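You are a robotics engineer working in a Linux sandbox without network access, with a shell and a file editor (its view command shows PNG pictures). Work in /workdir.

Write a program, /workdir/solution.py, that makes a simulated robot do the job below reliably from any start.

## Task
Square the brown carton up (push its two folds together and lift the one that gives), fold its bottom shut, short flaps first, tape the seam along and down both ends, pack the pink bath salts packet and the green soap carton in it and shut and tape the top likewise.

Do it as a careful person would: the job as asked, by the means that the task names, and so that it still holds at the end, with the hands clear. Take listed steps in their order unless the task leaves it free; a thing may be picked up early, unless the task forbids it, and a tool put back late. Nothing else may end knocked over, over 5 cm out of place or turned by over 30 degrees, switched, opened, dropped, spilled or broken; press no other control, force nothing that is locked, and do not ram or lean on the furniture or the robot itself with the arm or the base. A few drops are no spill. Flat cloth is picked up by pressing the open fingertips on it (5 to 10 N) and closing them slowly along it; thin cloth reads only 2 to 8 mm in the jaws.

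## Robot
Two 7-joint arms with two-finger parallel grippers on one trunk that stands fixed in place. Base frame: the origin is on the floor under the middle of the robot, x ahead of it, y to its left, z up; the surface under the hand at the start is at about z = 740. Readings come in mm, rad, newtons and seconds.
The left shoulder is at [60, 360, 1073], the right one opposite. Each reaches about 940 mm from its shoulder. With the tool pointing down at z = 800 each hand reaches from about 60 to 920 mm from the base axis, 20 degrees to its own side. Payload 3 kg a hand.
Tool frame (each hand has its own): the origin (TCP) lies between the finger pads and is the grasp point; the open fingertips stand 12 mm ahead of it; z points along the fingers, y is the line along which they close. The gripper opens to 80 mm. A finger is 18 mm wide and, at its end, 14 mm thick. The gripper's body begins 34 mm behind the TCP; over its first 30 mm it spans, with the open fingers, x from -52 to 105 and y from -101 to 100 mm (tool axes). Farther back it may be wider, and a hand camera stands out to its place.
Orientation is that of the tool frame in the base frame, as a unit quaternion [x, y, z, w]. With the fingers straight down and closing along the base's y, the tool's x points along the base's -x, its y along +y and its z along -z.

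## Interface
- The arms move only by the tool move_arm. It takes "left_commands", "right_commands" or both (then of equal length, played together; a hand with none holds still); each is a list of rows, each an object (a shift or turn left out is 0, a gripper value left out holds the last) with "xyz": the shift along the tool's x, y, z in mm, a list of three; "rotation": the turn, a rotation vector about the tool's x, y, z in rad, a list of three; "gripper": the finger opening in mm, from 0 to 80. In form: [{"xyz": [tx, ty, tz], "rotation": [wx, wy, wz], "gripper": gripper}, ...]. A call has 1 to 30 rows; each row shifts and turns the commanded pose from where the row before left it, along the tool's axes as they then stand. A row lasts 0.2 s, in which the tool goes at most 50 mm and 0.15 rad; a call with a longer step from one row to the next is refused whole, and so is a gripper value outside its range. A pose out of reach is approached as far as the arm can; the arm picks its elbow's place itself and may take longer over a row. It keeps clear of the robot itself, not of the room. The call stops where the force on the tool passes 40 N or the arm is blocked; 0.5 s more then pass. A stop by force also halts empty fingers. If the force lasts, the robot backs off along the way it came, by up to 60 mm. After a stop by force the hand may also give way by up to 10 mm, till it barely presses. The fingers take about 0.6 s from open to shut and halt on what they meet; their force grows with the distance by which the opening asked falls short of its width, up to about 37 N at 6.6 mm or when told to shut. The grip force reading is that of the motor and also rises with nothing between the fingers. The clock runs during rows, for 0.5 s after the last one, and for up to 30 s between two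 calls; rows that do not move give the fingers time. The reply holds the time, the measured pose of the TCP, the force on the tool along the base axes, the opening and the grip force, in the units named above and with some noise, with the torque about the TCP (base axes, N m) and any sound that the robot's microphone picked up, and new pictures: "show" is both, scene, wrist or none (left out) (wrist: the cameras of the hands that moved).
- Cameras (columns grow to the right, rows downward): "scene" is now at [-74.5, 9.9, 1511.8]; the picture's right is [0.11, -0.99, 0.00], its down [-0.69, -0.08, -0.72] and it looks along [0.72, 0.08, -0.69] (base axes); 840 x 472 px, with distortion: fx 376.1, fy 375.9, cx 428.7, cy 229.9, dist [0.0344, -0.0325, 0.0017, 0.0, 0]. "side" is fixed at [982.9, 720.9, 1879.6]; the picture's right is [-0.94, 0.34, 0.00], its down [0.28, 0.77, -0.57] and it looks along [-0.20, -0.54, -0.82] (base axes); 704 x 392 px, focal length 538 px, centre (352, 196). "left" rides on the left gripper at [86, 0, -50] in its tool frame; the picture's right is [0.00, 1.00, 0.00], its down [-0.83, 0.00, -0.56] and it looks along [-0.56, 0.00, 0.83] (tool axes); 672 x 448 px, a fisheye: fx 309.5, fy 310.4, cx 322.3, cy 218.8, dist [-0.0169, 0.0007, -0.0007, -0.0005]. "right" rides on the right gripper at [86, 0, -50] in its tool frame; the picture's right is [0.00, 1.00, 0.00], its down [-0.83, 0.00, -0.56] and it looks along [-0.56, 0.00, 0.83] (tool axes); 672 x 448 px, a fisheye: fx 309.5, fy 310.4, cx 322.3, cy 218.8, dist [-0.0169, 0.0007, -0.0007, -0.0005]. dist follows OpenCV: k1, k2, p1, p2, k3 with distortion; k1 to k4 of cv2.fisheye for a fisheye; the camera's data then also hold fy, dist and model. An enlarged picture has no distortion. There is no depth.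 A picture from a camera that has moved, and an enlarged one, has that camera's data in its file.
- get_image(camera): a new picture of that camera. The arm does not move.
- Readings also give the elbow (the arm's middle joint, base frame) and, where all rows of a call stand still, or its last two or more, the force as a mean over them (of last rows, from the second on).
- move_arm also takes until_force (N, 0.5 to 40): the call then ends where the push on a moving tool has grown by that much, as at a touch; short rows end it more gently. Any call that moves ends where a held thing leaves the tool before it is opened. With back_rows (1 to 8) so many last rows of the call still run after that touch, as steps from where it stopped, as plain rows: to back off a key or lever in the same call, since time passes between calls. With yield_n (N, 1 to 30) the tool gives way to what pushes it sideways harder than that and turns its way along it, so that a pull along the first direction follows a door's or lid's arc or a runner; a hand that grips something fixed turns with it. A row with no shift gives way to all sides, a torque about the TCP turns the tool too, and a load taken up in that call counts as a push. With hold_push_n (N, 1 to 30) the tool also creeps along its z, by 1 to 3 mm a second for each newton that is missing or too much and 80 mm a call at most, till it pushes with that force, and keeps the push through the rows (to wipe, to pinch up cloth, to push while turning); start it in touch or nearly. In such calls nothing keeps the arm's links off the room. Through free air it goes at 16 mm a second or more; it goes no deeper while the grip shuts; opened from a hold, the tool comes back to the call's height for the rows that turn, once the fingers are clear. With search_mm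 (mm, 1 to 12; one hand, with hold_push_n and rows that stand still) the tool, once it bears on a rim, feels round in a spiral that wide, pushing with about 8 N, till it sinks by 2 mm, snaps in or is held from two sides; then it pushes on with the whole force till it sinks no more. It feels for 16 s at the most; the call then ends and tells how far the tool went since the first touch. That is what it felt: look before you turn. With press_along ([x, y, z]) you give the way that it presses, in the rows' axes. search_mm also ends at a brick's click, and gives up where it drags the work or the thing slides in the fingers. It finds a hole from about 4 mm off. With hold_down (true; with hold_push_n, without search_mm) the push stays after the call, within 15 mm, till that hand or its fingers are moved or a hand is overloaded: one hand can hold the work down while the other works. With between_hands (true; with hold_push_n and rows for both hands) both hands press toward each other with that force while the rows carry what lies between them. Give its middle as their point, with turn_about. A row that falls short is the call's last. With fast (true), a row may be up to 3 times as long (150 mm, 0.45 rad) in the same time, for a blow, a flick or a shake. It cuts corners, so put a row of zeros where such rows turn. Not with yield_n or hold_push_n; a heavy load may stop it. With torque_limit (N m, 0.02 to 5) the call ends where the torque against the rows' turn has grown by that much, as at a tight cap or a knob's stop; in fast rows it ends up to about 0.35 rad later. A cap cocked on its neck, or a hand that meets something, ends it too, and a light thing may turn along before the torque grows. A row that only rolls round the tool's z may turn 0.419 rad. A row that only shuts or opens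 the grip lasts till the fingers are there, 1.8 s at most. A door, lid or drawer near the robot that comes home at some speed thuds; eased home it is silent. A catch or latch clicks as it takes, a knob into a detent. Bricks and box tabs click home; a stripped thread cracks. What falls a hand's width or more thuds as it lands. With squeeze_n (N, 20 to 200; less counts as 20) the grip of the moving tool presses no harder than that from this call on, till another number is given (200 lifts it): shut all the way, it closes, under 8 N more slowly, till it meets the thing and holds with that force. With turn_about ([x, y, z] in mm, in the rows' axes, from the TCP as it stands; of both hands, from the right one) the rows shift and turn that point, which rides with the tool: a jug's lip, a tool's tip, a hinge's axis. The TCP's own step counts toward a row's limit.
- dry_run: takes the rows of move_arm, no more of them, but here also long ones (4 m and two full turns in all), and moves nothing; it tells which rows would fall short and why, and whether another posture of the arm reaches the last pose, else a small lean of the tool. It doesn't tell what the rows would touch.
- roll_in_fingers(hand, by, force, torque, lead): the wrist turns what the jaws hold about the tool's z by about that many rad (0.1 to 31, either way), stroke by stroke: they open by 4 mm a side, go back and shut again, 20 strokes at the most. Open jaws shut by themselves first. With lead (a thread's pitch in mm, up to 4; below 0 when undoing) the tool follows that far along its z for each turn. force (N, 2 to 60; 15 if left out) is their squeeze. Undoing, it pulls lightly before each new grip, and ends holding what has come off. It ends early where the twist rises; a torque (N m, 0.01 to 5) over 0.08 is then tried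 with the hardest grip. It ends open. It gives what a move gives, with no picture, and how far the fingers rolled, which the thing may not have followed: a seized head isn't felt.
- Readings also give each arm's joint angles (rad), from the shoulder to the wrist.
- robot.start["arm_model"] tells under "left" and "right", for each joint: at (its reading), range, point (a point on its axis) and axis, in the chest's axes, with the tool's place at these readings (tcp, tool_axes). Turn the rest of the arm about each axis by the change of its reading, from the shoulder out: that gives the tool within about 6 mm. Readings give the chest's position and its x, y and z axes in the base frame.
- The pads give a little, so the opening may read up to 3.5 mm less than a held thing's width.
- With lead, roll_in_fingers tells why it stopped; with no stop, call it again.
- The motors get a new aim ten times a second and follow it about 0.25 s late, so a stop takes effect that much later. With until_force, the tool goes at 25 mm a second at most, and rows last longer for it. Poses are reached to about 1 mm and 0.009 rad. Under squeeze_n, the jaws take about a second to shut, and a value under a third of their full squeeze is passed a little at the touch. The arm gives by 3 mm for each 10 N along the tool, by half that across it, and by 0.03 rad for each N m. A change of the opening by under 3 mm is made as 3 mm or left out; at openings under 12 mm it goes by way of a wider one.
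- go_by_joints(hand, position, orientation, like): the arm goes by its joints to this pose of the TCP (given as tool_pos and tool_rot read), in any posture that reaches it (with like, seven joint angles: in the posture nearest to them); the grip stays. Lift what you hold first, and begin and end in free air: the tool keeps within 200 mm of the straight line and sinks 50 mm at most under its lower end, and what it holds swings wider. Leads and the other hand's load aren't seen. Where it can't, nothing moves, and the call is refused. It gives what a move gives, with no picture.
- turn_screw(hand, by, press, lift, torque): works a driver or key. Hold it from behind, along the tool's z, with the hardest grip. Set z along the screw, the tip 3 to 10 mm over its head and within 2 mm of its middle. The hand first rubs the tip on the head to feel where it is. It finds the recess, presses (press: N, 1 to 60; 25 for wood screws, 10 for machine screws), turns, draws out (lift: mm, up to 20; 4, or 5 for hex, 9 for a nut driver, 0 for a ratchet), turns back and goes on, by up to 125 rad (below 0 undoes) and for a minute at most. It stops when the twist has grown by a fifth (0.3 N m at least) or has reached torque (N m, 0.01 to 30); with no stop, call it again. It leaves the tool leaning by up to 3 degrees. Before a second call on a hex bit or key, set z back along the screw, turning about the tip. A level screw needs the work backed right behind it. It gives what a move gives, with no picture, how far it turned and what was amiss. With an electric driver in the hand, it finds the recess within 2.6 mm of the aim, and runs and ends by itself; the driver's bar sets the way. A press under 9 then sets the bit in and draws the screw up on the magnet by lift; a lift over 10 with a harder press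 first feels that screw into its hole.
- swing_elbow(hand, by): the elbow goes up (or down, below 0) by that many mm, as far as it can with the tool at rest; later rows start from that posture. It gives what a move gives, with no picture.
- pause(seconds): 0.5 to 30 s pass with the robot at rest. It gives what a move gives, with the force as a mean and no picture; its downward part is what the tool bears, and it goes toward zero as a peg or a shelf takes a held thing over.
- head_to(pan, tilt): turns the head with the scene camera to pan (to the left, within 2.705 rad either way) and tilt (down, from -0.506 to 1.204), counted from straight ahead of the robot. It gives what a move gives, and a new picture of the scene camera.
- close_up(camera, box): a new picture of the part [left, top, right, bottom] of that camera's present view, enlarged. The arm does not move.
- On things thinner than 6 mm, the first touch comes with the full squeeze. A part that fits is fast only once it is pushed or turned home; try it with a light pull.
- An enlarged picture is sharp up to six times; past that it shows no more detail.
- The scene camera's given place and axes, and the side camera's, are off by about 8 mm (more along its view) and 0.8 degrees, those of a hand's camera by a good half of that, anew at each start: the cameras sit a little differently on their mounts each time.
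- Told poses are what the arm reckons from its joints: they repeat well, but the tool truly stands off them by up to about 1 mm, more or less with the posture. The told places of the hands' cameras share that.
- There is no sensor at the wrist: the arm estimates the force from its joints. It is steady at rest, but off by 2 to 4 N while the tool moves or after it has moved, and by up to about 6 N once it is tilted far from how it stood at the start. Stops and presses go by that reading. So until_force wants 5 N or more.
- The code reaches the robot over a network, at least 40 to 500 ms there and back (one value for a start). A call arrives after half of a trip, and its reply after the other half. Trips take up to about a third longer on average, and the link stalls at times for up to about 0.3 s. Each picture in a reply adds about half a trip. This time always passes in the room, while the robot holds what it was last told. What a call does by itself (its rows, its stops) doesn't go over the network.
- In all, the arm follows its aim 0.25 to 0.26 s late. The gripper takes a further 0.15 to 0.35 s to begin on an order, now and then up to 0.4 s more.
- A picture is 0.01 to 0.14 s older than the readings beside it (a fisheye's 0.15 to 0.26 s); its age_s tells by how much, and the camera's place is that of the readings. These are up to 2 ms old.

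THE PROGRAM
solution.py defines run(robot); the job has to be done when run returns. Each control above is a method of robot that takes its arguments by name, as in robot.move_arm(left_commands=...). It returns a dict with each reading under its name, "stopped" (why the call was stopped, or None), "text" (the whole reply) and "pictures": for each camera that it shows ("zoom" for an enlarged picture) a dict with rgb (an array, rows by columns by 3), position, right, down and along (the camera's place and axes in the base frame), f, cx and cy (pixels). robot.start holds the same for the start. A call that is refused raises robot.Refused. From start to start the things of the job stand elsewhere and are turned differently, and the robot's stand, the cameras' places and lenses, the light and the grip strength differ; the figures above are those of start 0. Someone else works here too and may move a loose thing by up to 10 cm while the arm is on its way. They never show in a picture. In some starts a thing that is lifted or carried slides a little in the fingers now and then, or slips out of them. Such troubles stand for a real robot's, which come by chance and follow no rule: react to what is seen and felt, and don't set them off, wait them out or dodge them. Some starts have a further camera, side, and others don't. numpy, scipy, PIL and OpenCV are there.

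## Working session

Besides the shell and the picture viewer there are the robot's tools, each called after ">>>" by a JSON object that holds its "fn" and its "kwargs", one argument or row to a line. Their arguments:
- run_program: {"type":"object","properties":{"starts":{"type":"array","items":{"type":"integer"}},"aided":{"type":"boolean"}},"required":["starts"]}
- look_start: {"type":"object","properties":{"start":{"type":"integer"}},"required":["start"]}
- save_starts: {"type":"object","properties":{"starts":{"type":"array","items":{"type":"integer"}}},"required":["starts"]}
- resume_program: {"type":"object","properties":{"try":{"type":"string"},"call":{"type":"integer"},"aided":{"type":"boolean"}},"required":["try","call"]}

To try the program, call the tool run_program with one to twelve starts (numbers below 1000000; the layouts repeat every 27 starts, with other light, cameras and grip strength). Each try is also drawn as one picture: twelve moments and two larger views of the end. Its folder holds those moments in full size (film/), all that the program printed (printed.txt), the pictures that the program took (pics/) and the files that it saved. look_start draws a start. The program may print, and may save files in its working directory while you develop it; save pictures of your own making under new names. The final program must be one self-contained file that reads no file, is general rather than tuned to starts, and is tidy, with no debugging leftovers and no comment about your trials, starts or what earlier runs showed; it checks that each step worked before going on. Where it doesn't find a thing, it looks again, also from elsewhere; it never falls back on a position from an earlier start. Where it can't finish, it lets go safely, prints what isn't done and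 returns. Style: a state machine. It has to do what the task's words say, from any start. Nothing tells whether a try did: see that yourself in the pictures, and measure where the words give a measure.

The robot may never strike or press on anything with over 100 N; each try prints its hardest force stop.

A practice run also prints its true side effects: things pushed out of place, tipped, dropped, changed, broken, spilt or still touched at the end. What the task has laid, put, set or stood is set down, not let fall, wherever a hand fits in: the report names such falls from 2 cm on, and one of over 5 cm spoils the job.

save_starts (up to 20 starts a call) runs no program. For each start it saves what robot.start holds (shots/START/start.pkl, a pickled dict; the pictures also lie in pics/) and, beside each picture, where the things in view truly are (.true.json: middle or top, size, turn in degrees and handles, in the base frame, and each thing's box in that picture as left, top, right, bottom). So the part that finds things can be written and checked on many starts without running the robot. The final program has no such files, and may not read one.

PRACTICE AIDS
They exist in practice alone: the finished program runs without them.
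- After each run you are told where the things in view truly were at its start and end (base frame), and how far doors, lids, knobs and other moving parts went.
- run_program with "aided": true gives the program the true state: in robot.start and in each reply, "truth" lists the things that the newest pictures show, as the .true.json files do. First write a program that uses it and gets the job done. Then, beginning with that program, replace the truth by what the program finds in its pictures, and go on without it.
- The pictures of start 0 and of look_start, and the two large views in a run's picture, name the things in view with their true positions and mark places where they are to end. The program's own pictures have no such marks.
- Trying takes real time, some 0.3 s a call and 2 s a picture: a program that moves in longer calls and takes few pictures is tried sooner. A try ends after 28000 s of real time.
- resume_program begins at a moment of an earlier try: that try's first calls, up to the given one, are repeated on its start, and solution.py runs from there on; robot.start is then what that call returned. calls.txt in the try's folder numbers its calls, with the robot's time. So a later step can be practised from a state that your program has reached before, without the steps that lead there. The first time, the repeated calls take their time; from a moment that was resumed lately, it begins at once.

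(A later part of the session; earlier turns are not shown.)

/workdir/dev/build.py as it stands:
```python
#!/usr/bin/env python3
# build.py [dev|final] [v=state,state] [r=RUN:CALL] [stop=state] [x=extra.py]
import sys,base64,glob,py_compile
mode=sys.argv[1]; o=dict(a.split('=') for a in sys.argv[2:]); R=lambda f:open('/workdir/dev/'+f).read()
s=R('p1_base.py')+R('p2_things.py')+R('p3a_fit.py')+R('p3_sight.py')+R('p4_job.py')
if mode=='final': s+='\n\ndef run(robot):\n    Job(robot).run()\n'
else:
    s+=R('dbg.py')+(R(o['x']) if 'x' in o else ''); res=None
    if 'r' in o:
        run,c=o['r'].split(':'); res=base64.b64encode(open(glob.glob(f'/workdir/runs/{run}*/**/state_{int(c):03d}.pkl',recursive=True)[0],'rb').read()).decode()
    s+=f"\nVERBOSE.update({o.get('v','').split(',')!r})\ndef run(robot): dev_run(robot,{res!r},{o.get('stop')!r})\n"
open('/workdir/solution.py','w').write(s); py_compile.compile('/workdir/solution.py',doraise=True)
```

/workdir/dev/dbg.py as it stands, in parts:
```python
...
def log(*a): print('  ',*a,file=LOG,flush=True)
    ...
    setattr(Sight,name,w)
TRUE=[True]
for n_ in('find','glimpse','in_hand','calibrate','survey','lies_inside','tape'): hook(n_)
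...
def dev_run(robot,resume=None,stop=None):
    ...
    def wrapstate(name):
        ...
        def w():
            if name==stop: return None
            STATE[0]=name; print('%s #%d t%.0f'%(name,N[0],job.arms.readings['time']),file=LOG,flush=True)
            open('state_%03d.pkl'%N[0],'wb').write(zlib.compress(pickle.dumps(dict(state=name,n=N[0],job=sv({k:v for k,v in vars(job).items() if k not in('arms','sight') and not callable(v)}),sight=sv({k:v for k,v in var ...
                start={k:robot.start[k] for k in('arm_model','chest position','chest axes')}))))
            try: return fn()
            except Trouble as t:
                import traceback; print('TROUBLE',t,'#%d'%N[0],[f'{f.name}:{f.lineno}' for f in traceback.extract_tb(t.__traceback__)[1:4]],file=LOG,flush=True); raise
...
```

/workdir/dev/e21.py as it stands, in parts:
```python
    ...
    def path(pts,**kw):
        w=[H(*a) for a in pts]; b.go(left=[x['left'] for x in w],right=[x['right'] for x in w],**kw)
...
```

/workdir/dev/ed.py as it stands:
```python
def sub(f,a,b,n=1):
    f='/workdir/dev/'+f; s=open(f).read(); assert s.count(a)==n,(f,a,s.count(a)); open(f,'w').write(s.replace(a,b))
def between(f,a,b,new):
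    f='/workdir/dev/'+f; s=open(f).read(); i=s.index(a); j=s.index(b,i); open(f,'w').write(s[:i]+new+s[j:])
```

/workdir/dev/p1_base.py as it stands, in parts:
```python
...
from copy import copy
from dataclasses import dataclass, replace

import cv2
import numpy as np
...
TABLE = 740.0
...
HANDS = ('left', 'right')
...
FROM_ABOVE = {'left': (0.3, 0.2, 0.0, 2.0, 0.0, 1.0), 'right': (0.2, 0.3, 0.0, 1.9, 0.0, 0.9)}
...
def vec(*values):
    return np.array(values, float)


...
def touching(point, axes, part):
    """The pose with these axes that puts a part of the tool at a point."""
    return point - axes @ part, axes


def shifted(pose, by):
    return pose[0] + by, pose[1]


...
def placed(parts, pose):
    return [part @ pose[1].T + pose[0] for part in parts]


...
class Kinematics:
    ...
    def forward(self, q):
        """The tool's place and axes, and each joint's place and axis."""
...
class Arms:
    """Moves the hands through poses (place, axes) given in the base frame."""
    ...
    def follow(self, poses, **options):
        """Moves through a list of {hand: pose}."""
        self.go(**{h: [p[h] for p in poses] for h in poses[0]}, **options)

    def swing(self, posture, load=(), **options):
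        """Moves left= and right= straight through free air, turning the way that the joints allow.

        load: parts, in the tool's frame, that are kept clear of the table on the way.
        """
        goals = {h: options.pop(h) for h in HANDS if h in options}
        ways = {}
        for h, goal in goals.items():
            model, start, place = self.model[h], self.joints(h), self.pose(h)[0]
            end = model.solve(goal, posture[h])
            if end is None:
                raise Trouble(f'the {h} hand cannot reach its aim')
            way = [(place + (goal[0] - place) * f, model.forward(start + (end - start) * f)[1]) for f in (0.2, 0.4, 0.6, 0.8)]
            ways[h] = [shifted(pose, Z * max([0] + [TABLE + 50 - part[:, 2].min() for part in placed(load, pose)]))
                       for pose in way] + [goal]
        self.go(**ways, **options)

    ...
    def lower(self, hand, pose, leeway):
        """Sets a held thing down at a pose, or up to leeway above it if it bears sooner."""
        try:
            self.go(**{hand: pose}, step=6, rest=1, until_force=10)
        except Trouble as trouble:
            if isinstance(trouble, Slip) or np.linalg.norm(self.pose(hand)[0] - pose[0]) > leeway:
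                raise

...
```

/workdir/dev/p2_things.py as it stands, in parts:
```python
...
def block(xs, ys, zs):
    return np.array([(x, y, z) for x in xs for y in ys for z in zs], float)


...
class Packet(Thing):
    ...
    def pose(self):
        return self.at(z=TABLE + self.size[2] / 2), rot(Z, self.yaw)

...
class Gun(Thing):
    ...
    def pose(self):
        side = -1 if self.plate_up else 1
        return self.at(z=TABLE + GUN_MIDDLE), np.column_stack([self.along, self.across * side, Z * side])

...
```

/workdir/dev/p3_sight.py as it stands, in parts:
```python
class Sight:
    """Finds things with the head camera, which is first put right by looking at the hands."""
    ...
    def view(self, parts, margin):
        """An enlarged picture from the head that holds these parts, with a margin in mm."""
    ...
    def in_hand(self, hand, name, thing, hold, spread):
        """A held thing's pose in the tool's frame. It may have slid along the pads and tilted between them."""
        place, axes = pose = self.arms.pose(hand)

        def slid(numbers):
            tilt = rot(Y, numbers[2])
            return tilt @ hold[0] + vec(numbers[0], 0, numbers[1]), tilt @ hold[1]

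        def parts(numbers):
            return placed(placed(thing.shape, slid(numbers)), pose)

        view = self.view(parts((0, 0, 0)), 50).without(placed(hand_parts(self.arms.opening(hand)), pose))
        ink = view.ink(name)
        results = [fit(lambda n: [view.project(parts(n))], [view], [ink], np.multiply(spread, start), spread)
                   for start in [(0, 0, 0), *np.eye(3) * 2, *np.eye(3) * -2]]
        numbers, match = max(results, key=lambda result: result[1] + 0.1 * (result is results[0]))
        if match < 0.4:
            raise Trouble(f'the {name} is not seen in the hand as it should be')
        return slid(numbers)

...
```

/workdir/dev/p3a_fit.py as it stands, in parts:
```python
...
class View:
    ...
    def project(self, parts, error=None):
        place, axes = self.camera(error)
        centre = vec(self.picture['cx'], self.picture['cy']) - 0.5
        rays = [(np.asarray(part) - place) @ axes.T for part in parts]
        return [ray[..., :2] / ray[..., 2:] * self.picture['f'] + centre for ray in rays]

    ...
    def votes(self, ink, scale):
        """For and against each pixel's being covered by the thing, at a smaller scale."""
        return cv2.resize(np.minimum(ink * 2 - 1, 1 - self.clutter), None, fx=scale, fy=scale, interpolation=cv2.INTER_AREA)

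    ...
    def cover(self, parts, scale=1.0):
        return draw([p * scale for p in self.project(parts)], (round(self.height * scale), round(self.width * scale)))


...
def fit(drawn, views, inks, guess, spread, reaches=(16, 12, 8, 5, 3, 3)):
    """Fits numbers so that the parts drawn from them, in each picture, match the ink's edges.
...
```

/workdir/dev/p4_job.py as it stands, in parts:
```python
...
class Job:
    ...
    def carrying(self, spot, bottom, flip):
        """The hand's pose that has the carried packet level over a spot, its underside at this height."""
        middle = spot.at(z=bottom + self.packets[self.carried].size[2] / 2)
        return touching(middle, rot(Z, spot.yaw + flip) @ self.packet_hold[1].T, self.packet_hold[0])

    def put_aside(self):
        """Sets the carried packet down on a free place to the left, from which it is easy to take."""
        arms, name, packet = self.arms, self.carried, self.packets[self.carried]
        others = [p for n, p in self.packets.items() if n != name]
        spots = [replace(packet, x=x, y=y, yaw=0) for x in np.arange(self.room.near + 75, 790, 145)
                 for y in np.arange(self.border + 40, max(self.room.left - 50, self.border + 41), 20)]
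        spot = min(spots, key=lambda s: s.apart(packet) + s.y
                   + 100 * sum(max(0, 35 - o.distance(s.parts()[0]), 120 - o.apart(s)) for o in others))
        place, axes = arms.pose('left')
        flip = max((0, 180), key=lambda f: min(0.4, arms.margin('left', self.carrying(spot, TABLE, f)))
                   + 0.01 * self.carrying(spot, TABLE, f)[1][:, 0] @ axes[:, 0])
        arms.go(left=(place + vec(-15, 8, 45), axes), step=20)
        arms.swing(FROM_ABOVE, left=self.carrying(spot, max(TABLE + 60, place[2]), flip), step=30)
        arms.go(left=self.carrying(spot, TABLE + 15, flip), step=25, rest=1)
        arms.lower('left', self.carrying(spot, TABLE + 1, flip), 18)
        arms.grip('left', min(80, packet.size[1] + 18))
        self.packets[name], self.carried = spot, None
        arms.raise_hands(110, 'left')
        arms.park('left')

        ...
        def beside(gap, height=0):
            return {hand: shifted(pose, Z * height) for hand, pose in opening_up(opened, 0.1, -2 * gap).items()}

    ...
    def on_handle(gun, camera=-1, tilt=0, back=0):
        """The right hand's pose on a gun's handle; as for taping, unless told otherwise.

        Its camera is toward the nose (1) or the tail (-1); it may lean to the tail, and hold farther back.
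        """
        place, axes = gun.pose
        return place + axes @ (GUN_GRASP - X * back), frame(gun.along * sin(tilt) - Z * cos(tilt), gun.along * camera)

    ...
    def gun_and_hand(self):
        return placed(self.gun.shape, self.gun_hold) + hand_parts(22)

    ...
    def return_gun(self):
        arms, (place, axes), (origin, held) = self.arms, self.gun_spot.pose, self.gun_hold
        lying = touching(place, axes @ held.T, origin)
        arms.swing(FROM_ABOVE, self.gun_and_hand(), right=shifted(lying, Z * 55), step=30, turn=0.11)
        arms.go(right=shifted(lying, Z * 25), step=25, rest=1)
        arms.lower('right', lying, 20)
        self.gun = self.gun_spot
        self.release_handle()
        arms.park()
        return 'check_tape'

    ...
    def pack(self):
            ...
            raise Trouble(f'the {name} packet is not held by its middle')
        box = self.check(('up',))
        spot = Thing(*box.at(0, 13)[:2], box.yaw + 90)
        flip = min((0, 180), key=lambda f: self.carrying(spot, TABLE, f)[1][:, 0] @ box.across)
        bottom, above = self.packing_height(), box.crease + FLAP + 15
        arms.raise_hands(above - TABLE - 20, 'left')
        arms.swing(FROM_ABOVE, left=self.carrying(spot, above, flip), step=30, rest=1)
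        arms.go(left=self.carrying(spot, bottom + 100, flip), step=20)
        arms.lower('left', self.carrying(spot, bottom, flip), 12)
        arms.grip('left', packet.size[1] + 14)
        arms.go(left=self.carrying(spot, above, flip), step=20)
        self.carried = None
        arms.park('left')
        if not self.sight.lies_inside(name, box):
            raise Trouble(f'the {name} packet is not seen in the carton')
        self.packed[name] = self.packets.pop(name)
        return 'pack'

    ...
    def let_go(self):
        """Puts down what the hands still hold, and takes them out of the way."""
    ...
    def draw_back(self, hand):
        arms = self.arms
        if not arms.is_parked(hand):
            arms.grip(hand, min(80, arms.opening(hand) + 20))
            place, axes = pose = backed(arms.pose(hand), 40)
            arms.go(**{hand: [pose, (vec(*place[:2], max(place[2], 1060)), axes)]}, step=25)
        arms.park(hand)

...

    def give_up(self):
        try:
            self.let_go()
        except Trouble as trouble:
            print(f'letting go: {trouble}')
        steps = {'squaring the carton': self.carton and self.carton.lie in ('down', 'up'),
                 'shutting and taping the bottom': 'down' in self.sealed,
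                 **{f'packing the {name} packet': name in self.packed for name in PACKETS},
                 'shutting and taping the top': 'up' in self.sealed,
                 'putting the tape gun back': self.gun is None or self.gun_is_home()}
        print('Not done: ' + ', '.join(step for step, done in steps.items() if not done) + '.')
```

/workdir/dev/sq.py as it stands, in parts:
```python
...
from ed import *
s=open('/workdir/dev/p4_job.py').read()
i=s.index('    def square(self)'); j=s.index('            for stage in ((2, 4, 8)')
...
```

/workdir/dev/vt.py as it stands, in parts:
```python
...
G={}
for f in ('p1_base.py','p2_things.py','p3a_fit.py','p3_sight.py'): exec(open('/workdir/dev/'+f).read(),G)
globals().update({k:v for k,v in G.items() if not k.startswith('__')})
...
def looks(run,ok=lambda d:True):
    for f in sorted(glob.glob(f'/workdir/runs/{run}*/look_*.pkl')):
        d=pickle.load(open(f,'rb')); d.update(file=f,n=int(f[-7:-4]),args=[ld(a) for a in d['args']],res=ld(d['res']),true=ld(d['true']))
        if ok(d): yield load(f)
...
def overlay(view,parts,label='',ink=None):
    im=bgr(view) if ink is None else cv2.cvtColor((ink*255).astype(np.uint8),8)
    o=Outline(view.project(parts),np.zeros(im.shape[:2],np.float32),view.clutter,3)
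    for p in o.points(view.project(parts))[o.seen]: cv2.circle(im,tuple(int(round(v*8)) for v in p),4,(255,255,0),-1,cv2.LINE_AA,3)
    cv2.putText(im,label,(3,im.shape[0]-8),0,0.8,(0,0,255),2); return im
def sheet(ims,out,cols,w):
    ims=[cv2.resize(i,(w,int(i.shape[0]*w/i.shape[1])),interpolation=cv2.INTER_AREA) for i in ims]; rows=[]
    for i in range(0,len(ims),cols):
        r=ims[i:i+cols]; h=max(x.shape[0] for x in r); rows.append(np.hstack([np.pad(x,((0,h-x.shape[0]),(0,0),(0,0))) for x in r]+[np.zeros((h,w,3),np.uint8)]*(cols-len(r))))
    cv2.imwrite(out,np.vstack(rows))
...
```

View /tmp/a.png

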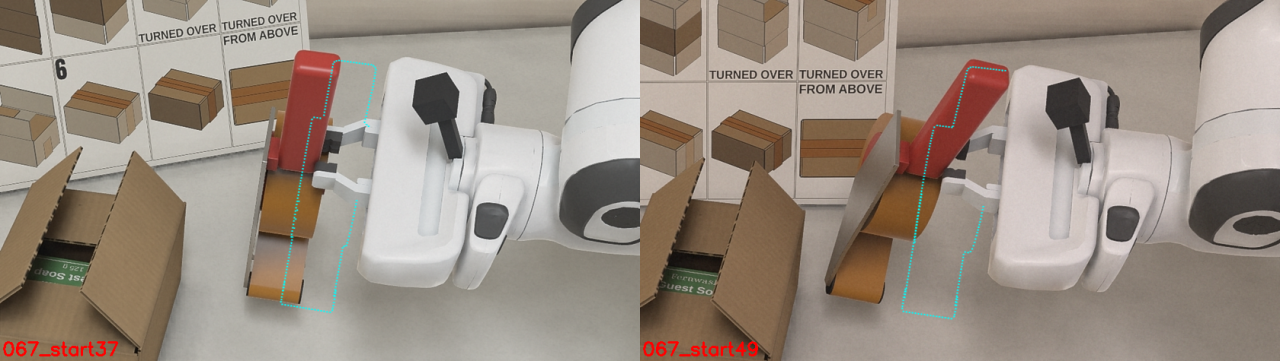

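```bash
cd /workdir/dev; sed -n '1,48p' ../runs/067_start49/log.txt | cut -c1-170; sed -n 1098,1101p ../runs/067_start49/solution.py | cut -c1-150; grep -h -A3 "^square" ../runs/067_start*/log.txt | grep "F" | grep -v find| cut -c1-120 | head -30
```

```text
survey #0 t0
   rejoint left
   rejoint right
   calibrate [ 0.1 -5.9  3.9  0.2  0.4  0.1] q0.93
   #15 find carton 638,-298 y-87.2 flat c90 L0,0 S0,0 q0.98 views3 | d 0.3,1.1,-0.2
   #18 find gun 795,-622 y9.7 q0.93 views2 
   #21 find pink 833,139 y55.9 105,52,42 q1.00 views2 | d 0.3,1.4,-0.1
   #24 find green 716,94 y-73.2 90,54,32 q1.00 views2 | d 1.0,0.4,-0.2
   #24 survey Room(near=np.float64(510.0), far=np.float64(909.0), left=np.float64(434.0))
clear_space #24 t24
   #26 find green 716,94 y-73.2 90,54,32 q1.00  | d 1.0,0.4,-0.2
clear_space #38 t61
   #40 find green 733,211 y-0.1 90,54,32 q0.74  | d 1.0,0.7,-0.1
   #42 find pink 833,139 y55.8 105,52,42 q1.00  | d 0.4,1.3,-0.2
clear_space #54 t90
   #56 find pink 585,191 y0.8 105,52,42 q0.99  | d 1.4,0.6,0.8
   #58 find green 733,211 y-0.1 90,54,32 q0.73  | d 1.0,0.7,-0.1
place_flat #58 t90
   #60 find carton 638,-298 y-87.2 flat c90 L0,0 S0,0 q0.98  | d 0.4,1.1,-0.2
place_flat #66 t110
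   #68 find carton 642,-204 y-91.1 flat c90 L0,0 S0,0 q0.99  | d 1.5,0.9,-0.1
square #68 t110
   #72 L645,-14,753 F-2,2,1 o50 R638,-394,754 F-1,-0,0 o50 stopped in row 5 (left hand): the force on the tool passed its limit at 40 N (the readings are 
TROUBLE the arm was stopped: stopped in row 5 (left hand): the force on the tool passed its limit at 40 N (the readings are from after the stop); the commanded pose is no
recover #72 t121
   #80 find carton 643,-203 y-91.4 flat c90 L0,0 S0,0 q0.99  | d 0.9,1.3,-0.4
clear_space #80 t139
   #82 find pink 585,191 y0.8 105,52,42 q0.99  | d 1.4,0.5,0.8
   #84 find green 733,211 y-0.1 90,54,32 q0.73  | d 1.0,0.7,-0.1
place_flat #84 t139
   #86 find carton 643,-203 y-91.4 flat c90 L0,0 S0,0 q0.99  | d 0.9,1.2,-0.4
square #86 t139
   #90 L647,-9,753 F-1,-1,1 o50 R637,-395,754 F-1,-0,0 o50 stopped in row 4 (left hand): the force on the tool passed its limit at 40 N (the readings are 
TROUBLE the arm was stopped: stopped in row 4 (left hand): the force on the tool passed its limit at 40 N (the readings are from after the stop); the commanded pose is no
recover #90 t154
   #98 find carton 643,-203 y-91.4 flat c90 L0,0 S0,0 q0.99  | d 0.9,1.2,-0.4
clear_space #98 t172
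   #100 find pink 585,191 y0.7 105,52,42 q0.99  | d 1.4,0.5,0.7
   #102 find green 733,211 y-0.1 90,54,32 q0.73  | d 1.0,0.7,-0.1
place_flat #102 t172
   #104 find carton 643,-203 y-91.4 flat c90 L0,0 S0,0 q0.99  | d 0.9,1.2,-0.4
square #104 t172
   #108 L647,-4,752 F-1,-0,1 o50 R639,-401,753 F0,1,1 o50 stopped in row 3 (left hand): the force on the tool passed its limit at 40 N (the readings are 
TROUBLE the arm was stopped: stopped in row 3 (left hand): the force on the tool passed its limit at 40 N (the readings are from after the stop); the commanded pose is no
recover #108 t187
   #116 find carton 643,-203 y-91.4 flat c90 L0,0 S0,0 q0.99  | d 1.0,1.2,-0.4
clear_space #116 t205
   #118 find pink 585,191 y0.8 105,52,42 q0.99  | d 1.4,0.6,0.8
        arms.go(**beside(gap, 15))
        arms.go(**beside(gap), step=3, rest=1)
        arms.go(**beside(-5), step=4, rest=2)
        if opened < 15:     # nearly flat, it gives only to a firm push
   #73 L666,40,753 F-3,26,4 o50 R665,-335,778 F-1,-26,2 o50 
   #74 L669,76,753 F-2,26,3 o50 R670,-298,779 F1,-27,4 o50 
   #75 L694,146,753 F-1,24,3 o50 R691,-229,778 F-1,-25,1 o50 
   #60 L695,154,753 F-3,27,4 o50 R694,-222,778 F0,-25,1 o50 
   #73 L673,2,753 F1,24,3 o50 R673,-372,780 F-0,-26,2 o50 
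   #73 L691,-13,752 F-3,28,4 o50 R686,-388,780 F1,-26,2 o50 
   #75 L692,-15,752 F-7,28,3 o50 R696,-389,781 F3,-26,3 o50 
   #74 L696,132,754 F-2,25,4 o50 R693,-242,777 F-1,-22,2 o50 
   #87 L608,33,753 F-1,29,4 o50 R606,-342,779 F-0,-30,3 o50 
   #88 L697,78,753 F-3,25,6 o50 R689,-297,778 F-1,-26,4 o50 
   #87 L674,62,753 F-1,25,4 o50 R672,-313,778 F-1,-28,4 o50 
   #72 L645,-14,753 F-2,2,1 o50 R638,-394,754 F-1,-0,0 o50 stopped in row 5 (left hand): the force on the tool passed it
   #90 L647,-9,753 F-1,-1,1 o50 R637,-395,754 F-1,-0,0 o50 stopped in row 4 (left hand): the force on the tool passed it
   #108 L647,-4,752 F-1,-0,1 o50 R639,-401,753 F0,1,1 o50 stopped in row 3 (left hand): the force on the tool passed its
   #128 L650,-15,753 F-2,29,8 o50 R639,-389,780 F-1,-26,3 o50 
```

```bash
cd /workdir/dev; cat ../runs/067_start49/printed.txt | cut -c1-300 | head -12; grep -n "TROUBLE" ../runs/067_start49/log.txt | head -3 | cut -c190-330; sed -n 66,76p ../runs/067_start49/calls.txt; cat x8.py; ls ../runs/067_start49/film
```

```text
square: the arm was stopped: stopped in row 5 (left hand): the force on the tool passed its limit at 40 N (the readings are from after the stop); the commanded pose is now the measured one
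square: the arm was stopped: stopped in row 4 (left hand): the force on the tool passed its limit at 40 N (the readings are from after the stop); the commanded pose is now the measured one
square: the arm was stopped: stopped in row 3 (left hand): the force on the tool passed its limit at 40 N (the readings are from after the stop); the commanded pose is now the measured one
tape: 213 mm along the seam, 62 and 62 mm down the ends
tape_far_end: the gun is not seen in the hand as it should be
recover: the held thing has slipped out of the fingers
tape: 213 mm along the seam, 90 and 90 mm down the ends
The carton is packed, and taped at the bottom and the top.
ne #72 ['square:1100', 'go:243']
ne #90 ['square:1100', 'go:243']
ne #108 ['square:1100', 'go:243']
66 110.1 s move_arm
67 110.5 s close_up
68 111.3 s get_image
69 115.5 s move_arm
70 117.2 s move_arm
71 119.6 s move_arm
72 121.4 s move_arm
73 122.8 s move_arm
74 126.2 s move_arm
75 130.3 s move_arm
76 131.6 s move_arm

_tu=Job.tidy_up
ONCE=[1]
def tu(self):
    if ONCE:
        ONCE.pop(); self.gun=self.sight.find('gun',self.gun); self.turn_gun_over(1); self.arms.park('right'); self.gun=self.sight.find('gun',self.gun); snap('up',self.gun.parts(),80)
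        self.drag_gun(Thing(self.gun.x,self.gun.y+100,0)); self.arms.park('right')
    return _tu(self)
Job.tidy_up=tu
00_0s.png
01_64s.png
02_178s.png
03_286s.png
04_363s.png
05_474s.png
06_598s.png
07_654s.png
08_738s.png
09_802s.png
10_914s.png
11_935s.png
```

```bash
cd /workdir/dev; cat > x9.py <<'E'

_go=Arms.go
def go(self,**k):
    if STATE[0]=='square' and k.get('step')==4 and k.get('rest')==2:
        a={h:self.aims[h] for h in HANDS}
        for f in np.linspace(0,1,12)[1:]:
            try: _go(self,**{h:(a[h][0]+(k[h][0]-a[h][0])*f,k[h][1]) for h in HANDS},step=4,rest=2,loaded=True)
            finally: log(f.round(2),*[(self.pose(h)[0],vec(*self.readings[h+'_force'])) for h in HANDS])
        return
    return _go(self,**k)
Arms.go=go
E
./build.py dev r=067_start49:68 stop=stand_up x=x9.py; sed -i 's/if name==stop: return None/if name==stop or (stop and name=="recover" and STOPR[0]): return None/; s/^TRUE=\[True\]/TRUE=[True]; STOPR=[False]/' dbg.py; echo "STOPR[0]=True" >> x9.py; ./build.py dev r=067_start49:68 stop=stand_up x=x9.py
```

```text
(no output)
```

>>> {"fn": "resume_program", "kwargs": {
  "try": "067_start49",
  "call": 68,
  "aided": true
}}

```text
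start 49: the program ran to its end; ended at 178 s after 28 calls; force stops 0; side effects: none; picture: runs/068_start49/film.png
truly, at the start (base frame, mm): brown carton middle [634.0, -224.0, 742.0], turned -87.0 degrees; pink bath salts packet middle [833.0, 138.0, 761.0], turned 56.0 degrees; brown carton inside top [589.0, -226.0, 818.0], turned -87.0 degrees; green soap carton middle [715.0, 94.0, 756.0], turned 107.0 degrees; brown carton back wall middle [641.0, -374.0, 751.0], turned to 178.0 degrees (shut 90.0, open 0.0); brown carton back bottom flap middle [552.0, -378.0, 751.0], turned to 0.0 degrees (shut 90.0, open 0.0); brown carton back top flap middle [730.0, -370.0, 751.0], turned to 0.0 degrees (shut 90.0, open 0.0); brown carton left wall middle [632.0, -194.0, 748.0], turned to 2.0 degrees (shut 90.0, open 0.0); brown carton front bottom flap middle [545.0, -229.0, 742.0], turned to 0.0 degrees (shut 90.0, open 0.0); brown carton left bottom flap middle [547.0, -198.0, 748.0], turned to 0.0 degrees (shut 90.0, open 0.0); brown carton front top flap middle [722.0, -220.0, 742.0], turned to 0.0 degrees (shut 90.0, open 0.0); brown carton left top flap middle [717.0, -190.0, 748.0], turned to 0.0 degrees (shut 90.0, open 0.0); red tape gun middle [793.0, -624.0, 769.0], turned 10.0 degrees
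truly, at the end (base frame, mm): brown carton middle [642.0, -160.0, 742.0], turned -91.0 degrees; pink bath salts packet middle [584.0, 190.0, 761.0], turned 0.0 degrees; brown carton inside top [597.0, -159.0, 818.0], turned -91.0 degrees; green soap carton middle [732.0, 210.0, 756.0], turned 180.0 degrees; brown carton right bottom flap middle [555.0, -265.0, 818.0], turned to -0.0 degrees (shut 90.0, open 0.0)
truly, parts that move: brown carton back wall turns from 90 (shut) to 0 (open) degrees: 178 at the start, 45 to 178 on the way, 90.3 at the end; brown carton back bottom flap turns from 90 (shut) to 0 (open) degrees: 0 at the start, 0 to 0 on the way, 0 at the end; brown carton back top flap turns from 90 (shut) to 0 (open) degrees: 0 at the start, 0 to 0 on the way, 0 at the end; brown carton left wall turns from 90 (shut) to 0 (open) degrees: 2 at the start, 2 to 135 on the way, 89.7 at the end; brown carton front bottom flap turns from 90 (shut) to 0 (open) degrees: 0 at the start, 0 to 0.4 on the way, 0.4 at the end; brown carton left bottom flap turns from 90 (shut) to 0 (open) degrees: 0 at the start, 0 to 0 on the way, 0 at the end; brown carton front top flap turns from 90 (shut) to 0 (open) degrees: 0 at the start, 0 to 0.1 on the way, 0.1 at the end; brown carton left top flap turns from 90 (shut) to 0 (open) degrees: 0 at the start, 0 to 0 on the way, 0 at the end
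The carton is packed, and taped at the bottom and the top.
```

```bash
cd /workdir/dev; cut -c1-200 ../runs/068_start49/log.txt | sed 's/array//g' | head -30
```

```text
square #70 t114
   0.09 (([645.8,  -5.2, 752.4]), ([0.2, 3.9, 4.4])) (([ 637.7, -403.9,  753.9]), ([-0.6,  0.3,  1. ]))
   0.18 (([645.9,  -5.5, 752.3]), ([-0.4,  4.2,  4.6])) (([ 637.6, -402.7,  754.1]), ([-0.8,  0.2,  1.1]))
   0.27 (([645.4,  -7.5, 752.5]), ([0.2, 3.6, 3.6])) (([ 637.7, -400.3,  754.2]), ([-0.9, -0.2,  1.4]))
   0.36 (([644.8,  -9.9, 752.6]), ([-2. ,  1. ,  0.6])) (([ 637.8, -399.5,  753. ]), ([-1. ,  0. ,  1.3]))
   0.45 (([644.9, -10.4, 752.7]), ([-1.6,  0.8,  0.8])) (([ 638.3, -398. ,  753.2]), ([-0.7, -0.1,  1.5]))
   0.55 (([645.3, -12. , 752.6]), ([-1.2,  3. ,  3.8])) (([ 637.3, -396.4,  753.1]), ([-0.3,  0.3,  0.9]))
   0.64 (([644.8, -14.2, 752.5]), ([-0.5,  1. ,  0.5])) (([ 637.9, -394.6,  753.4]), ([-0.2,  0.1,  1.1]))
   0.73 (([645.6, -15.3, 752.5]), ([ 0.4, -0.2, -0.5])) (([ 637.8, -393.6,  753.4]), ([0. , 0. , 0.9]))
   0.82 (([646.2, -16.3, 752.5]), ([0.3, 2.8, 1.4])) (([ 638. , -392.7,  753.3]), ([-0.3, -2. ,  1.1]))
   0.91 (([645.5, -15.9, 752.3]), ([1.5, 5.9, 0.8])) (([ 637.8, -392.3,  753.3]), ([-0.6, -4.7,  0.7]))
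   1.0 (([646. , -16. , 752.3]), ([0.8, 9.2, 1.6])) (([ 637.4, -392.2,  753.5]), ([-0.5, -9.1,  0.4]))
   #86 L648,-16,753 F-1,28,5 o50 R638,-390,779 F-1,-27,4 o50 
   rejoint left
   rejoint right
   #96 find carton 643,-160 y-91.1 lying c90 L0,0 S0,0 q1.00  | d 1.3,0.4,-0.1 c90 L0,0 S0,0
END #96 t176
```

```bash
cd /workdir/dev; cat > /tmp/e.py <<'E'
import sys; sys.path.insert(0,'/workdir/dev')
from ed import *
sub('p4_job.py',"""        arms.go(**beside(gap), step=3, rest=1)
        arms.go(**beside(-5), step=4, rest=2)
""","""        arms.go(**beside(gap, 2), step=3, rest=1)
        arms.follow([beside(1, 2), beside(-2), beside(-5)], step=4, rest=2)
""")
sub('p4_job.py',"""        arms, (place, axes), (origin, held) = self.arms, self.gun_spot.pose, self.gun_hold
        lying = touching(place, axes @ held.T, origin)
        arms.swing(FROM_ABOVE, self.gun_and_hand(), right=shifted(lying, Z * 55), step=30, turn=0.11)
        arms.go(right=shifted(lying, Z * 25), step=25, rest=1)
        arms.lower('right', lying, 20)
""","""        arms, lying = self.arms, self.on_handle(self.gun_spot)
        arms.swing(FROM_ABOVE, self.gun_and_hand(), right=shifted(lying, Z * 50), step=30, turn=0.11, rest=2)
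        arms.lower('right', lying, 60)
""")
sub('p4_job.py',"""        arms.go(left=self.carrying(spot, TABLE + 15, flip), step=25, rest=1)
        arms.lower('left', self.carrying(spot, TABLE + 1, flip), 18)
""","""        arms.go(left=self.carrying(spot, TABLE + 25, flip), step=25, rest=1)
        arms.lower('left', self.carrying(spot, TABLE + 1, flip), 30)
""")
sub('p4_job.py',"""        arms.lower('left', self.carrying(spot, bottom, flip), 12)
""","""        arms.lower('left', self.carrying(spot, bottom, flip), 16)
""")
sub('p4_job.py',"""    def give_up(self):
        try:
            self.let_go()
        except Trouble as trouble:
            print(f'letting go: {trouble}')
""","""    def set_down_here(self, hand):
        place, axes = self.arms.pose(hand)
        if self.arms.held[hand]:
            self.arms.lower(hand, (vec(*place[:2], TABLE + 20), axes), np.inf)
        self.draw_back(hand)

    def give_up(self):
        for action in (self.let_go, *(partial(self.set_down_here, hand) for hand in HANDS)):
            try:
                action()
            except Trouble as trouble:
                print(f'letting go: {trouble}')
""")
sub('p1_base.py',"from dataclasses import dataclass, replace\n","from dataclasses import dataclass, replace\nfrom functools import partial\n")
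sub('p1_base.py',"""            way = [(place + (goal[0] - place) * f, model.forward(start + (end - start) * f)[1]) for f in (0.2, 0.4, 0.6, 0.8)]
            ways[h] = [shifted(pose, Z * max([0] + [TABLE + 50 - part[:, 2].min() for part in placed(load, pose)]))
                       for pose in way] + [goal]
""","""            way = [(place + (goal[0] - place) * f, model.forward(start + (end - start) * f)[1]) for f in (0.2, 0.4, 0.6, 0.8)]
            ways[h] = [shifted(pose, Z * max([0] + [TABLE + 50 - part[:, 2].min() for part in placed(load, pose)]))
                       for pose in (*way, goal)]
""")
sub('p1_base.py',"that are kept clear of the table on the way.","that are kept well over the table.")
sub('p3_sight.py',"""        results = [fit(lambda n: [view.project(parts(n))], [view], [ink], np.multiply(spread, start), spread)
                   for start in [(0, 0, 0), *np.eye(3) * 2, *np.eye(3) * -2]]
""","""        votes = view.votes(ink, 0.25)
        rough = max(block(range(-20, 21, 10), range(0, 31, 10), range(-30, 31, 10)),
                    key=lambda numbers: (view.cover(parts(numbers), 0.25) * votes).sum())
        results = [fit(lambda n: [view.project(parts(n))], [view], [ink], start, spread)
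                   for start in [(0, 0, 0), *np.diag(spread) * 2, *np.diag(spread) * -2, rough]]
""")
E
python3 /tmp/e.py; cat > /tmp/a.py <<'E'
import sys; sys.path.insert(0,'/workdir/dev')
from vt import *
import vt,time
ims=[]
class A: pass
Q=[];_f=G['fit']
def f(*a,**k):
    r=_f(*a,**k);Q.append(r);return r
G['fit']=f
for d in looks('067',lambda d:d['kind']=='in_hand'):
    v=d['views'][0]; p=pose(d,d['args'][0])
    s=Sight.__new__(Sight); s.arms=A(); s.arms.pose=lambda h:p; s.arms.opening=lambda h:d['readings'][h+'_opening']; s.view=lambda *a:v
    Q.clear(); t=time.time()
    try: r=s.in_hand(*d['args'])
    except Trouble: r=None
    if d['res'] is None or r is None or np.abs(r[0]-d['res'][0]).max()>0.5:
        print(d['file'][14:],d['args'][1],[(q[0].round(0),round(q[1],2)) for q in (Q[0],Q[-1])],round(time.time()-t,2))
        if r: ims.append(overlay(v,placed(placed(d['args'][2].shape,r),p),d['file'][14:25]))
sheet(ims,'/tmp/a.png',2,640)
E
python3 /tmp/a.py
```

```text
067_start16/look_292.pkl green [(array([ 0., -0.,  0.]), np.float64(0.13)), (array([-7., 30., 20.]), np.float64(0.59))] 0.06
067_start37/look_336.pkl gun [(array([4., 0., 1.]), np.float64(0.03)), (array([ 7., 29.,  1.]), np.float64(0.82))] 0.11
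067_start49/look_348.pkl gun [(array([ 5.,  1., -2.]), np.float64(0.06)), (array([10., 28., 14.]), np.float64(0.58))] 0.11
```

View /tmp/a.png

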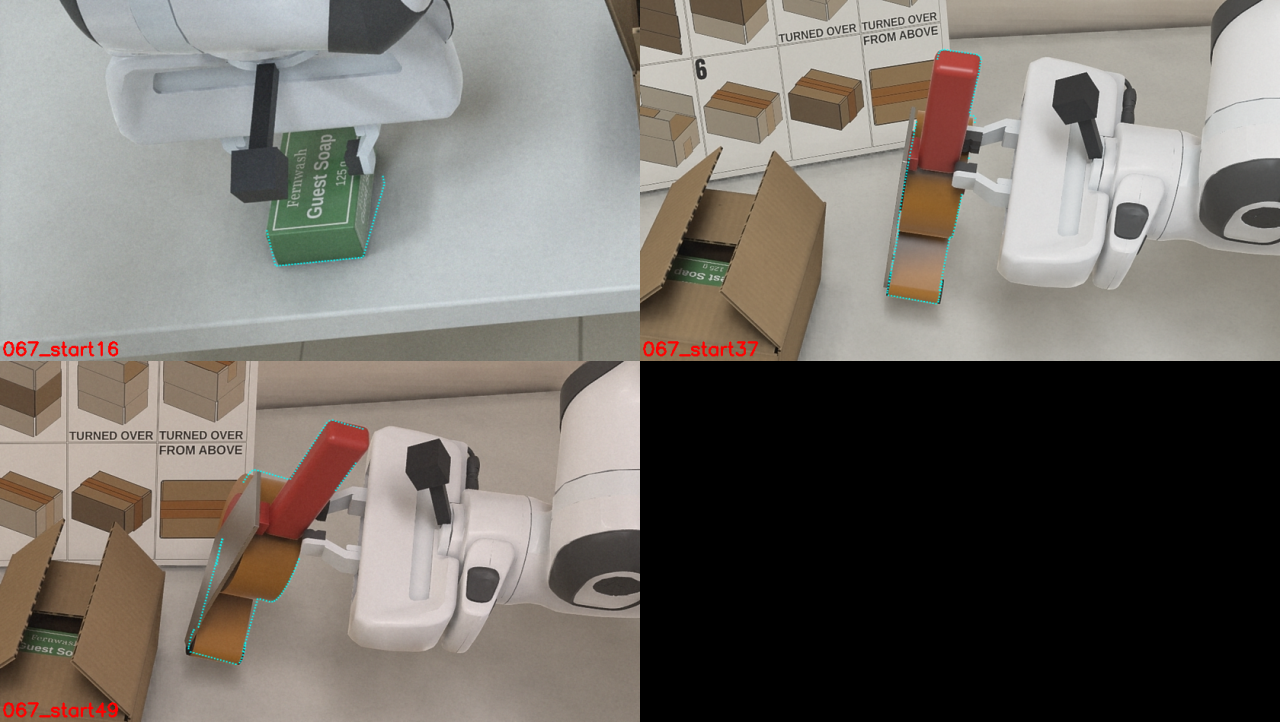

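```bash
cd /workdir/dev; echo "STOPR[0]=True" > x9.py; ./build.py dev r=067_start49:68 stop=stand_up x=x9.py v=square; ls ../runs/067_start37/state_3[23]*
```

```text
../runs/067_start37/state_327.pkl
../runs/067_start37/state_334.pkl
../runs/067_start37/state_336.pkl
../runs/067_start37/state_337.pkl
```

>>> {"fn": "resume_program", "kwargs": {
  "try": "067_start49",
  "call": 68,
  "aided": true
}}

```text
start 49: the program ran to its end; ended at 171 s after 30 calls; force stops 0; side effects: none; picture: runs/069_start49/film.png
truly, at the start (base frame, mm): brown carton middle [634.0, -224.0, 742.0], turned -87.0 degrees; pink bath salts packet middle [833.0, 138.0, 761.0], turned 56.0 degrees; brown carton inside top [589.0, -226.0, 818.0], turned -87.0 degrees; green soap carton middle [715.0, 94.0, 756.0], turned 107.0 degrees; brown carton back wall middle [641.0, -374.0, 751.0], turned to 178.0 degrees (shut 90.0, open 0.0); brown carton back bottom flap middle [552.0, -378.0, 751.0], turned to 0.0 degrees (shut 90.0, open 0.0); brown carton back top flap middle [730.0, -370.0, 751.0], turned to 0.0 degrees (shut 90.0, open 0.0); brown carton left wall middle [632.0, -194.0, 748.0], turned to 2.0 degrees (shut 90.0, open 0.0); brown carton front bottom flap middle [545.0, -229.0, 742.0], turned to 0.0 degrees (shut 90.0, open 0.0); brown carton left bottom flap middle [547.0, -198.0, 748.0], turned to 0.0 degrees (shut 90.0, open 0.0); brown carton front top flap middle [722.0, -220.0, 742.0], turned to 0.0 degrees (shut 90.0, open 0.0); brown carton left top flap middle [717.0, -190.0, 748.0], turned to 0.0 degrees (shut 90.0, open 0.0); red tape gun middle [793.0, -624.0, 769.0], turned 10.0 degrees
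truly, at the end (base frame, mm): brown carton middle [642.0, -162.0, 742.0], turned -91.0 degrees; pink bath salts packet middle [584.0, 190.0, 761.0], turned 0.0 degrees; brown carton inside top [598.0, -161.0, 818.0], turned -91.0 degrees; green soap carton middle [732.0, 210.0, 756.0], turned 180.0 degrees; brown carton right bottom flap middle [555.0, -266.0, 819.0], turned to -0.0 degrees (shut 90.0, open 0.0)
truly, parts that move: brown carton back wall turns from 90 (shut) to 0 (open) degrees: 178 at the start, 45 to 178 on the way, 89.4 at the end; brown carton back bottom flap turns from 90 (shut) to 0 (open) degrees: 0 at the start, 0 to 0 on the way, 0 at the end; brown carton back top flap turns from 90 (shut) to 0 (open) degrees: 0 at the start, 0 to 0 on the way, 0 at the end; brown carton left wall turns from 90 (shut) to 0 (open) degrees: 2 at the start, 2 to 135 on the way, 90.6 at the end; brown carton front bottom flap turns from 90 (shut) to 0 (open) degrees: 0 at the start, 0 to 0.1 on the way, 0.1 at the end; brown carton left bottom flap turns from 90 (shut) to 0 (open) degrees: 0 at the start, 0 to 0 on the way, 0 at the end; brown carton front top flap turns from 90 (shut) to 0 (open) degrees: 0 at the start, 0 to 0.4 on the way, 0.4 at the end; brown carton left top flap turns from 90 (shut) to 0 (open) degrees: 0 at the start, 0 to 0 on the way, 0 at the end
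The carton is packed, and taped at the bottom and the top.
```

```bash
cd /workdir/dev; cut -c1-120 ../runs/069_start49/log.txt | head -9;  ./build.py dev r=067_start37:327
```

```text
square #70 t114
   #71 L646,-3,913 F-1,1,0 o50 R638,-404,916 F-1,0,1 o50  | box 642,-130,742 -91.0  
   #73 L646,-4,767 F-1,1,0 o50 R638,-405,769 F-1,0,-1 o50  | box 642,-130,742 -91.0  
   #75 L646,-2,754 F-0,0,1 o50 R638,-405,756 F-0,-1,0 o50  | box 642,-130,742 -91.0  
   #77 L647,-16,754 F-2,8,3 o50 R639,-392,755 F-2,-10,3 o50  | box 643,-130,742 -91.0  
   #79 L647,-16,753 F-1,11,2 o50 R639,-391,779 F-1,-11,1 o50  | box 643,-130,748 -91.0  
   #81 L649,-17,754 F-3,30,4 o50 R639,-390,780 F-1,-29,4 o50  | box 645,-131,742 -91.0  
   #83 L646,-9,755 F1,3,0 o50 R642,-266,905 F-0,-2,2 o50  | box 643,-131,742 -91.0  
   #85 L647,-67,897 F1,10,-2 o50 R643,-246,904 F-2,-10,3 o50  | box 643,-172,804 -91.0  
```

>>> {"fn": "resume_program", "kwargs": {
  "try": "067_start37",
  "call": 327,
  "aided": true
}}

```text
start 37: the program ran to its end; ended at 834 s after 75 calls; force stops 0; side effects: none; picture: runs/070_start37/film.png
truly, at the start (base frame, mm): brown carton middle [712.0, -150.0, 742.0], turned -74.0 degrees; pink bath salts packet middle [691.0, 49.0, 761.0], turned -5.0 degrees; brown carton inside top [669.0, -162.0, 818.0], turned -74.0 degrees; green soap carton middle [669.0, 196.0, 756.0], turned 24.0 degrees; brown carton back bottom flap middle [668.0, -319.0, 751.0], turned to 0.0 degrees (shut 90.0, open 0.0); brown carton right bottom flap middle [680.0, -347.0, 744.0], turned to -0.0 degrees (shut 90.0, open 0.0); brown carton front bottom flap middle [627.0, -175.0, 742.0], turned to 0.0 degrees (shut 90.0, open 0.0); brown carton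 left bottom flap middle [622.0, -145.0, 748.0], turned to 0.0 degrees (shut 90.0, open 0.0); brown carton back wall middle [753.0, -294.0, 751.0], turned to 178.0 degrees (shut 90.0, open 0.0); brown carton right wall middle [762.0, -324.0, 744.0], turned to 2.0 degrees (shut 90.0, open 0.0); brown carton left wall middle [704.0, -121.0, 748.0], turned to 2.0 degrees (shut 90.0, open 0.0)
truly, at the end (base frame, mm): brown carton middle [659.0, -139.0, 792.0], turned 160.0 degrees; pink bath salts packet middle [687.0, -54.0, 764.0], turned 69.0 degrees; brown carton inside top [686.0, -67.0, 748.0], turned 160.0 degrees; green soap carton middle [688.0, -53.0, 801.0], turned 70.0 degrees
truly, parts that move: brown carton back bottom flap turns from 90 (shut) to 0 (open) degrees: 0 at the start, 0 to 90.3 on the way, 90 at the end; brown carton right bottom flap turns from 90 (shut) to 0 (open) degrees: -0 at the start, -0 to 157.8 on the way, 89.7 at the end; brown carton front bottom flap turns from 90 (shut) to 0 (open) degrees: 0 at the start, -1.7 to 90.3 on the way, 90 at the end; brown carton left bottom flap turns from 90 (shut) to 0 (open) degrees: 0 at the start, 0 to 157 on the way, 89.7 at the end; brown carton back wall turns from 90 (shut) to 0 (open) degrees: 178 at the start, 45 to 178 on the way, 92.5 at the end; brown carton right wall turns from 90 (shut) to 0 (open) degrees: 2 at the start, 2 to 135 on the way, 87.5 at the end; brown carton left wall turns from 90 (shut) to 0 (open) degrees: 2 at the start, 2 to 135 on the way, 87.5 at the end; brown carton left top flap turns from 90 (shut) to 0 (open) degrees: 0 at the start, -25.7 to 160.1 on the way, 91.7 at the end
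tape_far_end: the gun has slid in the fingers
tape: 213 mm along the seam, 90 and 90 mm down the ends
The carton is packed, and taped at the bottom and the top.
```

```bash
cd /workdir/dev; cut -c1-150 ../runs/070_start37/log.txt | head -40
```

```text
take_gun #329 t675
   #331 find gun 803,-484 y-0.3 q0.87  
tape_far_end #336 t689
   #338 in_hand gun [ 8.4  0.  31.5] 2.7 q0.83
TROUBLE the gun has slid in the fingers #338 ['tape_far_end:1385']
recover #338 t694
return_gun #339 t697
   #341 R761,-501,796 F-2,0,-2 o22 stopped in row 12 (right hand): the force on the tool changed by as much as was asked; the comm
   #346 find carton 680,-69 y-19.3 up c92 L43,43 S85,85 q0.89  | d -4.4,0.9,0.7 c90 L-99,-99 S-99,-99
check_tape #346 t713
   #348 find carton 680,-69 y-19.3 up c92 L43,43 S85,85 q0.89  | d -4.4,0.9,0.7 c90 L-99,-99 S-99,-99
   #350 find gun 798,-483 y-0.6 q0.87  
take_gun #350 t713
   #352 find gun 798,-483 y-0.6 q0.87  
tape_far_end #357 t729
   #359 in_hand gun [ 4.5  0.  -0.8] -0.8 q0.79
   #361 find carton 680,-69 y-19.3 up c92 L43,43 S84,85 q0.90  | d -1.3,-0.2,0.7 c88 L44,44 S92,92
tape_seam #368 t758
   #373 glimpse carton 685,-67 y-20.2 up c92 L90,90 S90,90 q0.82  | d 3.5,-0.0,-0.2 c88 L90,90 S92,92
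tape_near_end #378 t782
cut_tape #380 t788
return_gun #385 t800
check_tape #390 t816
   #392 find carton 682,-66 y-20.3 up c90 L83,84 S90,90 q0.81  | d -3.4,1.1,-0.3 c90 L-99,-99 S-99,-99
   #394 find gun 801,-483 y-0.2 q0.87  
   #400 tape (90.0, 213.0, 90.0)
tidy_up #400 t833
   #402 find gun 801,-483 y-0.2 q0.86  
END #402 t833
```

```bash
cd /workdir/dev; ./build.py dev
```

```text
(no output)
```

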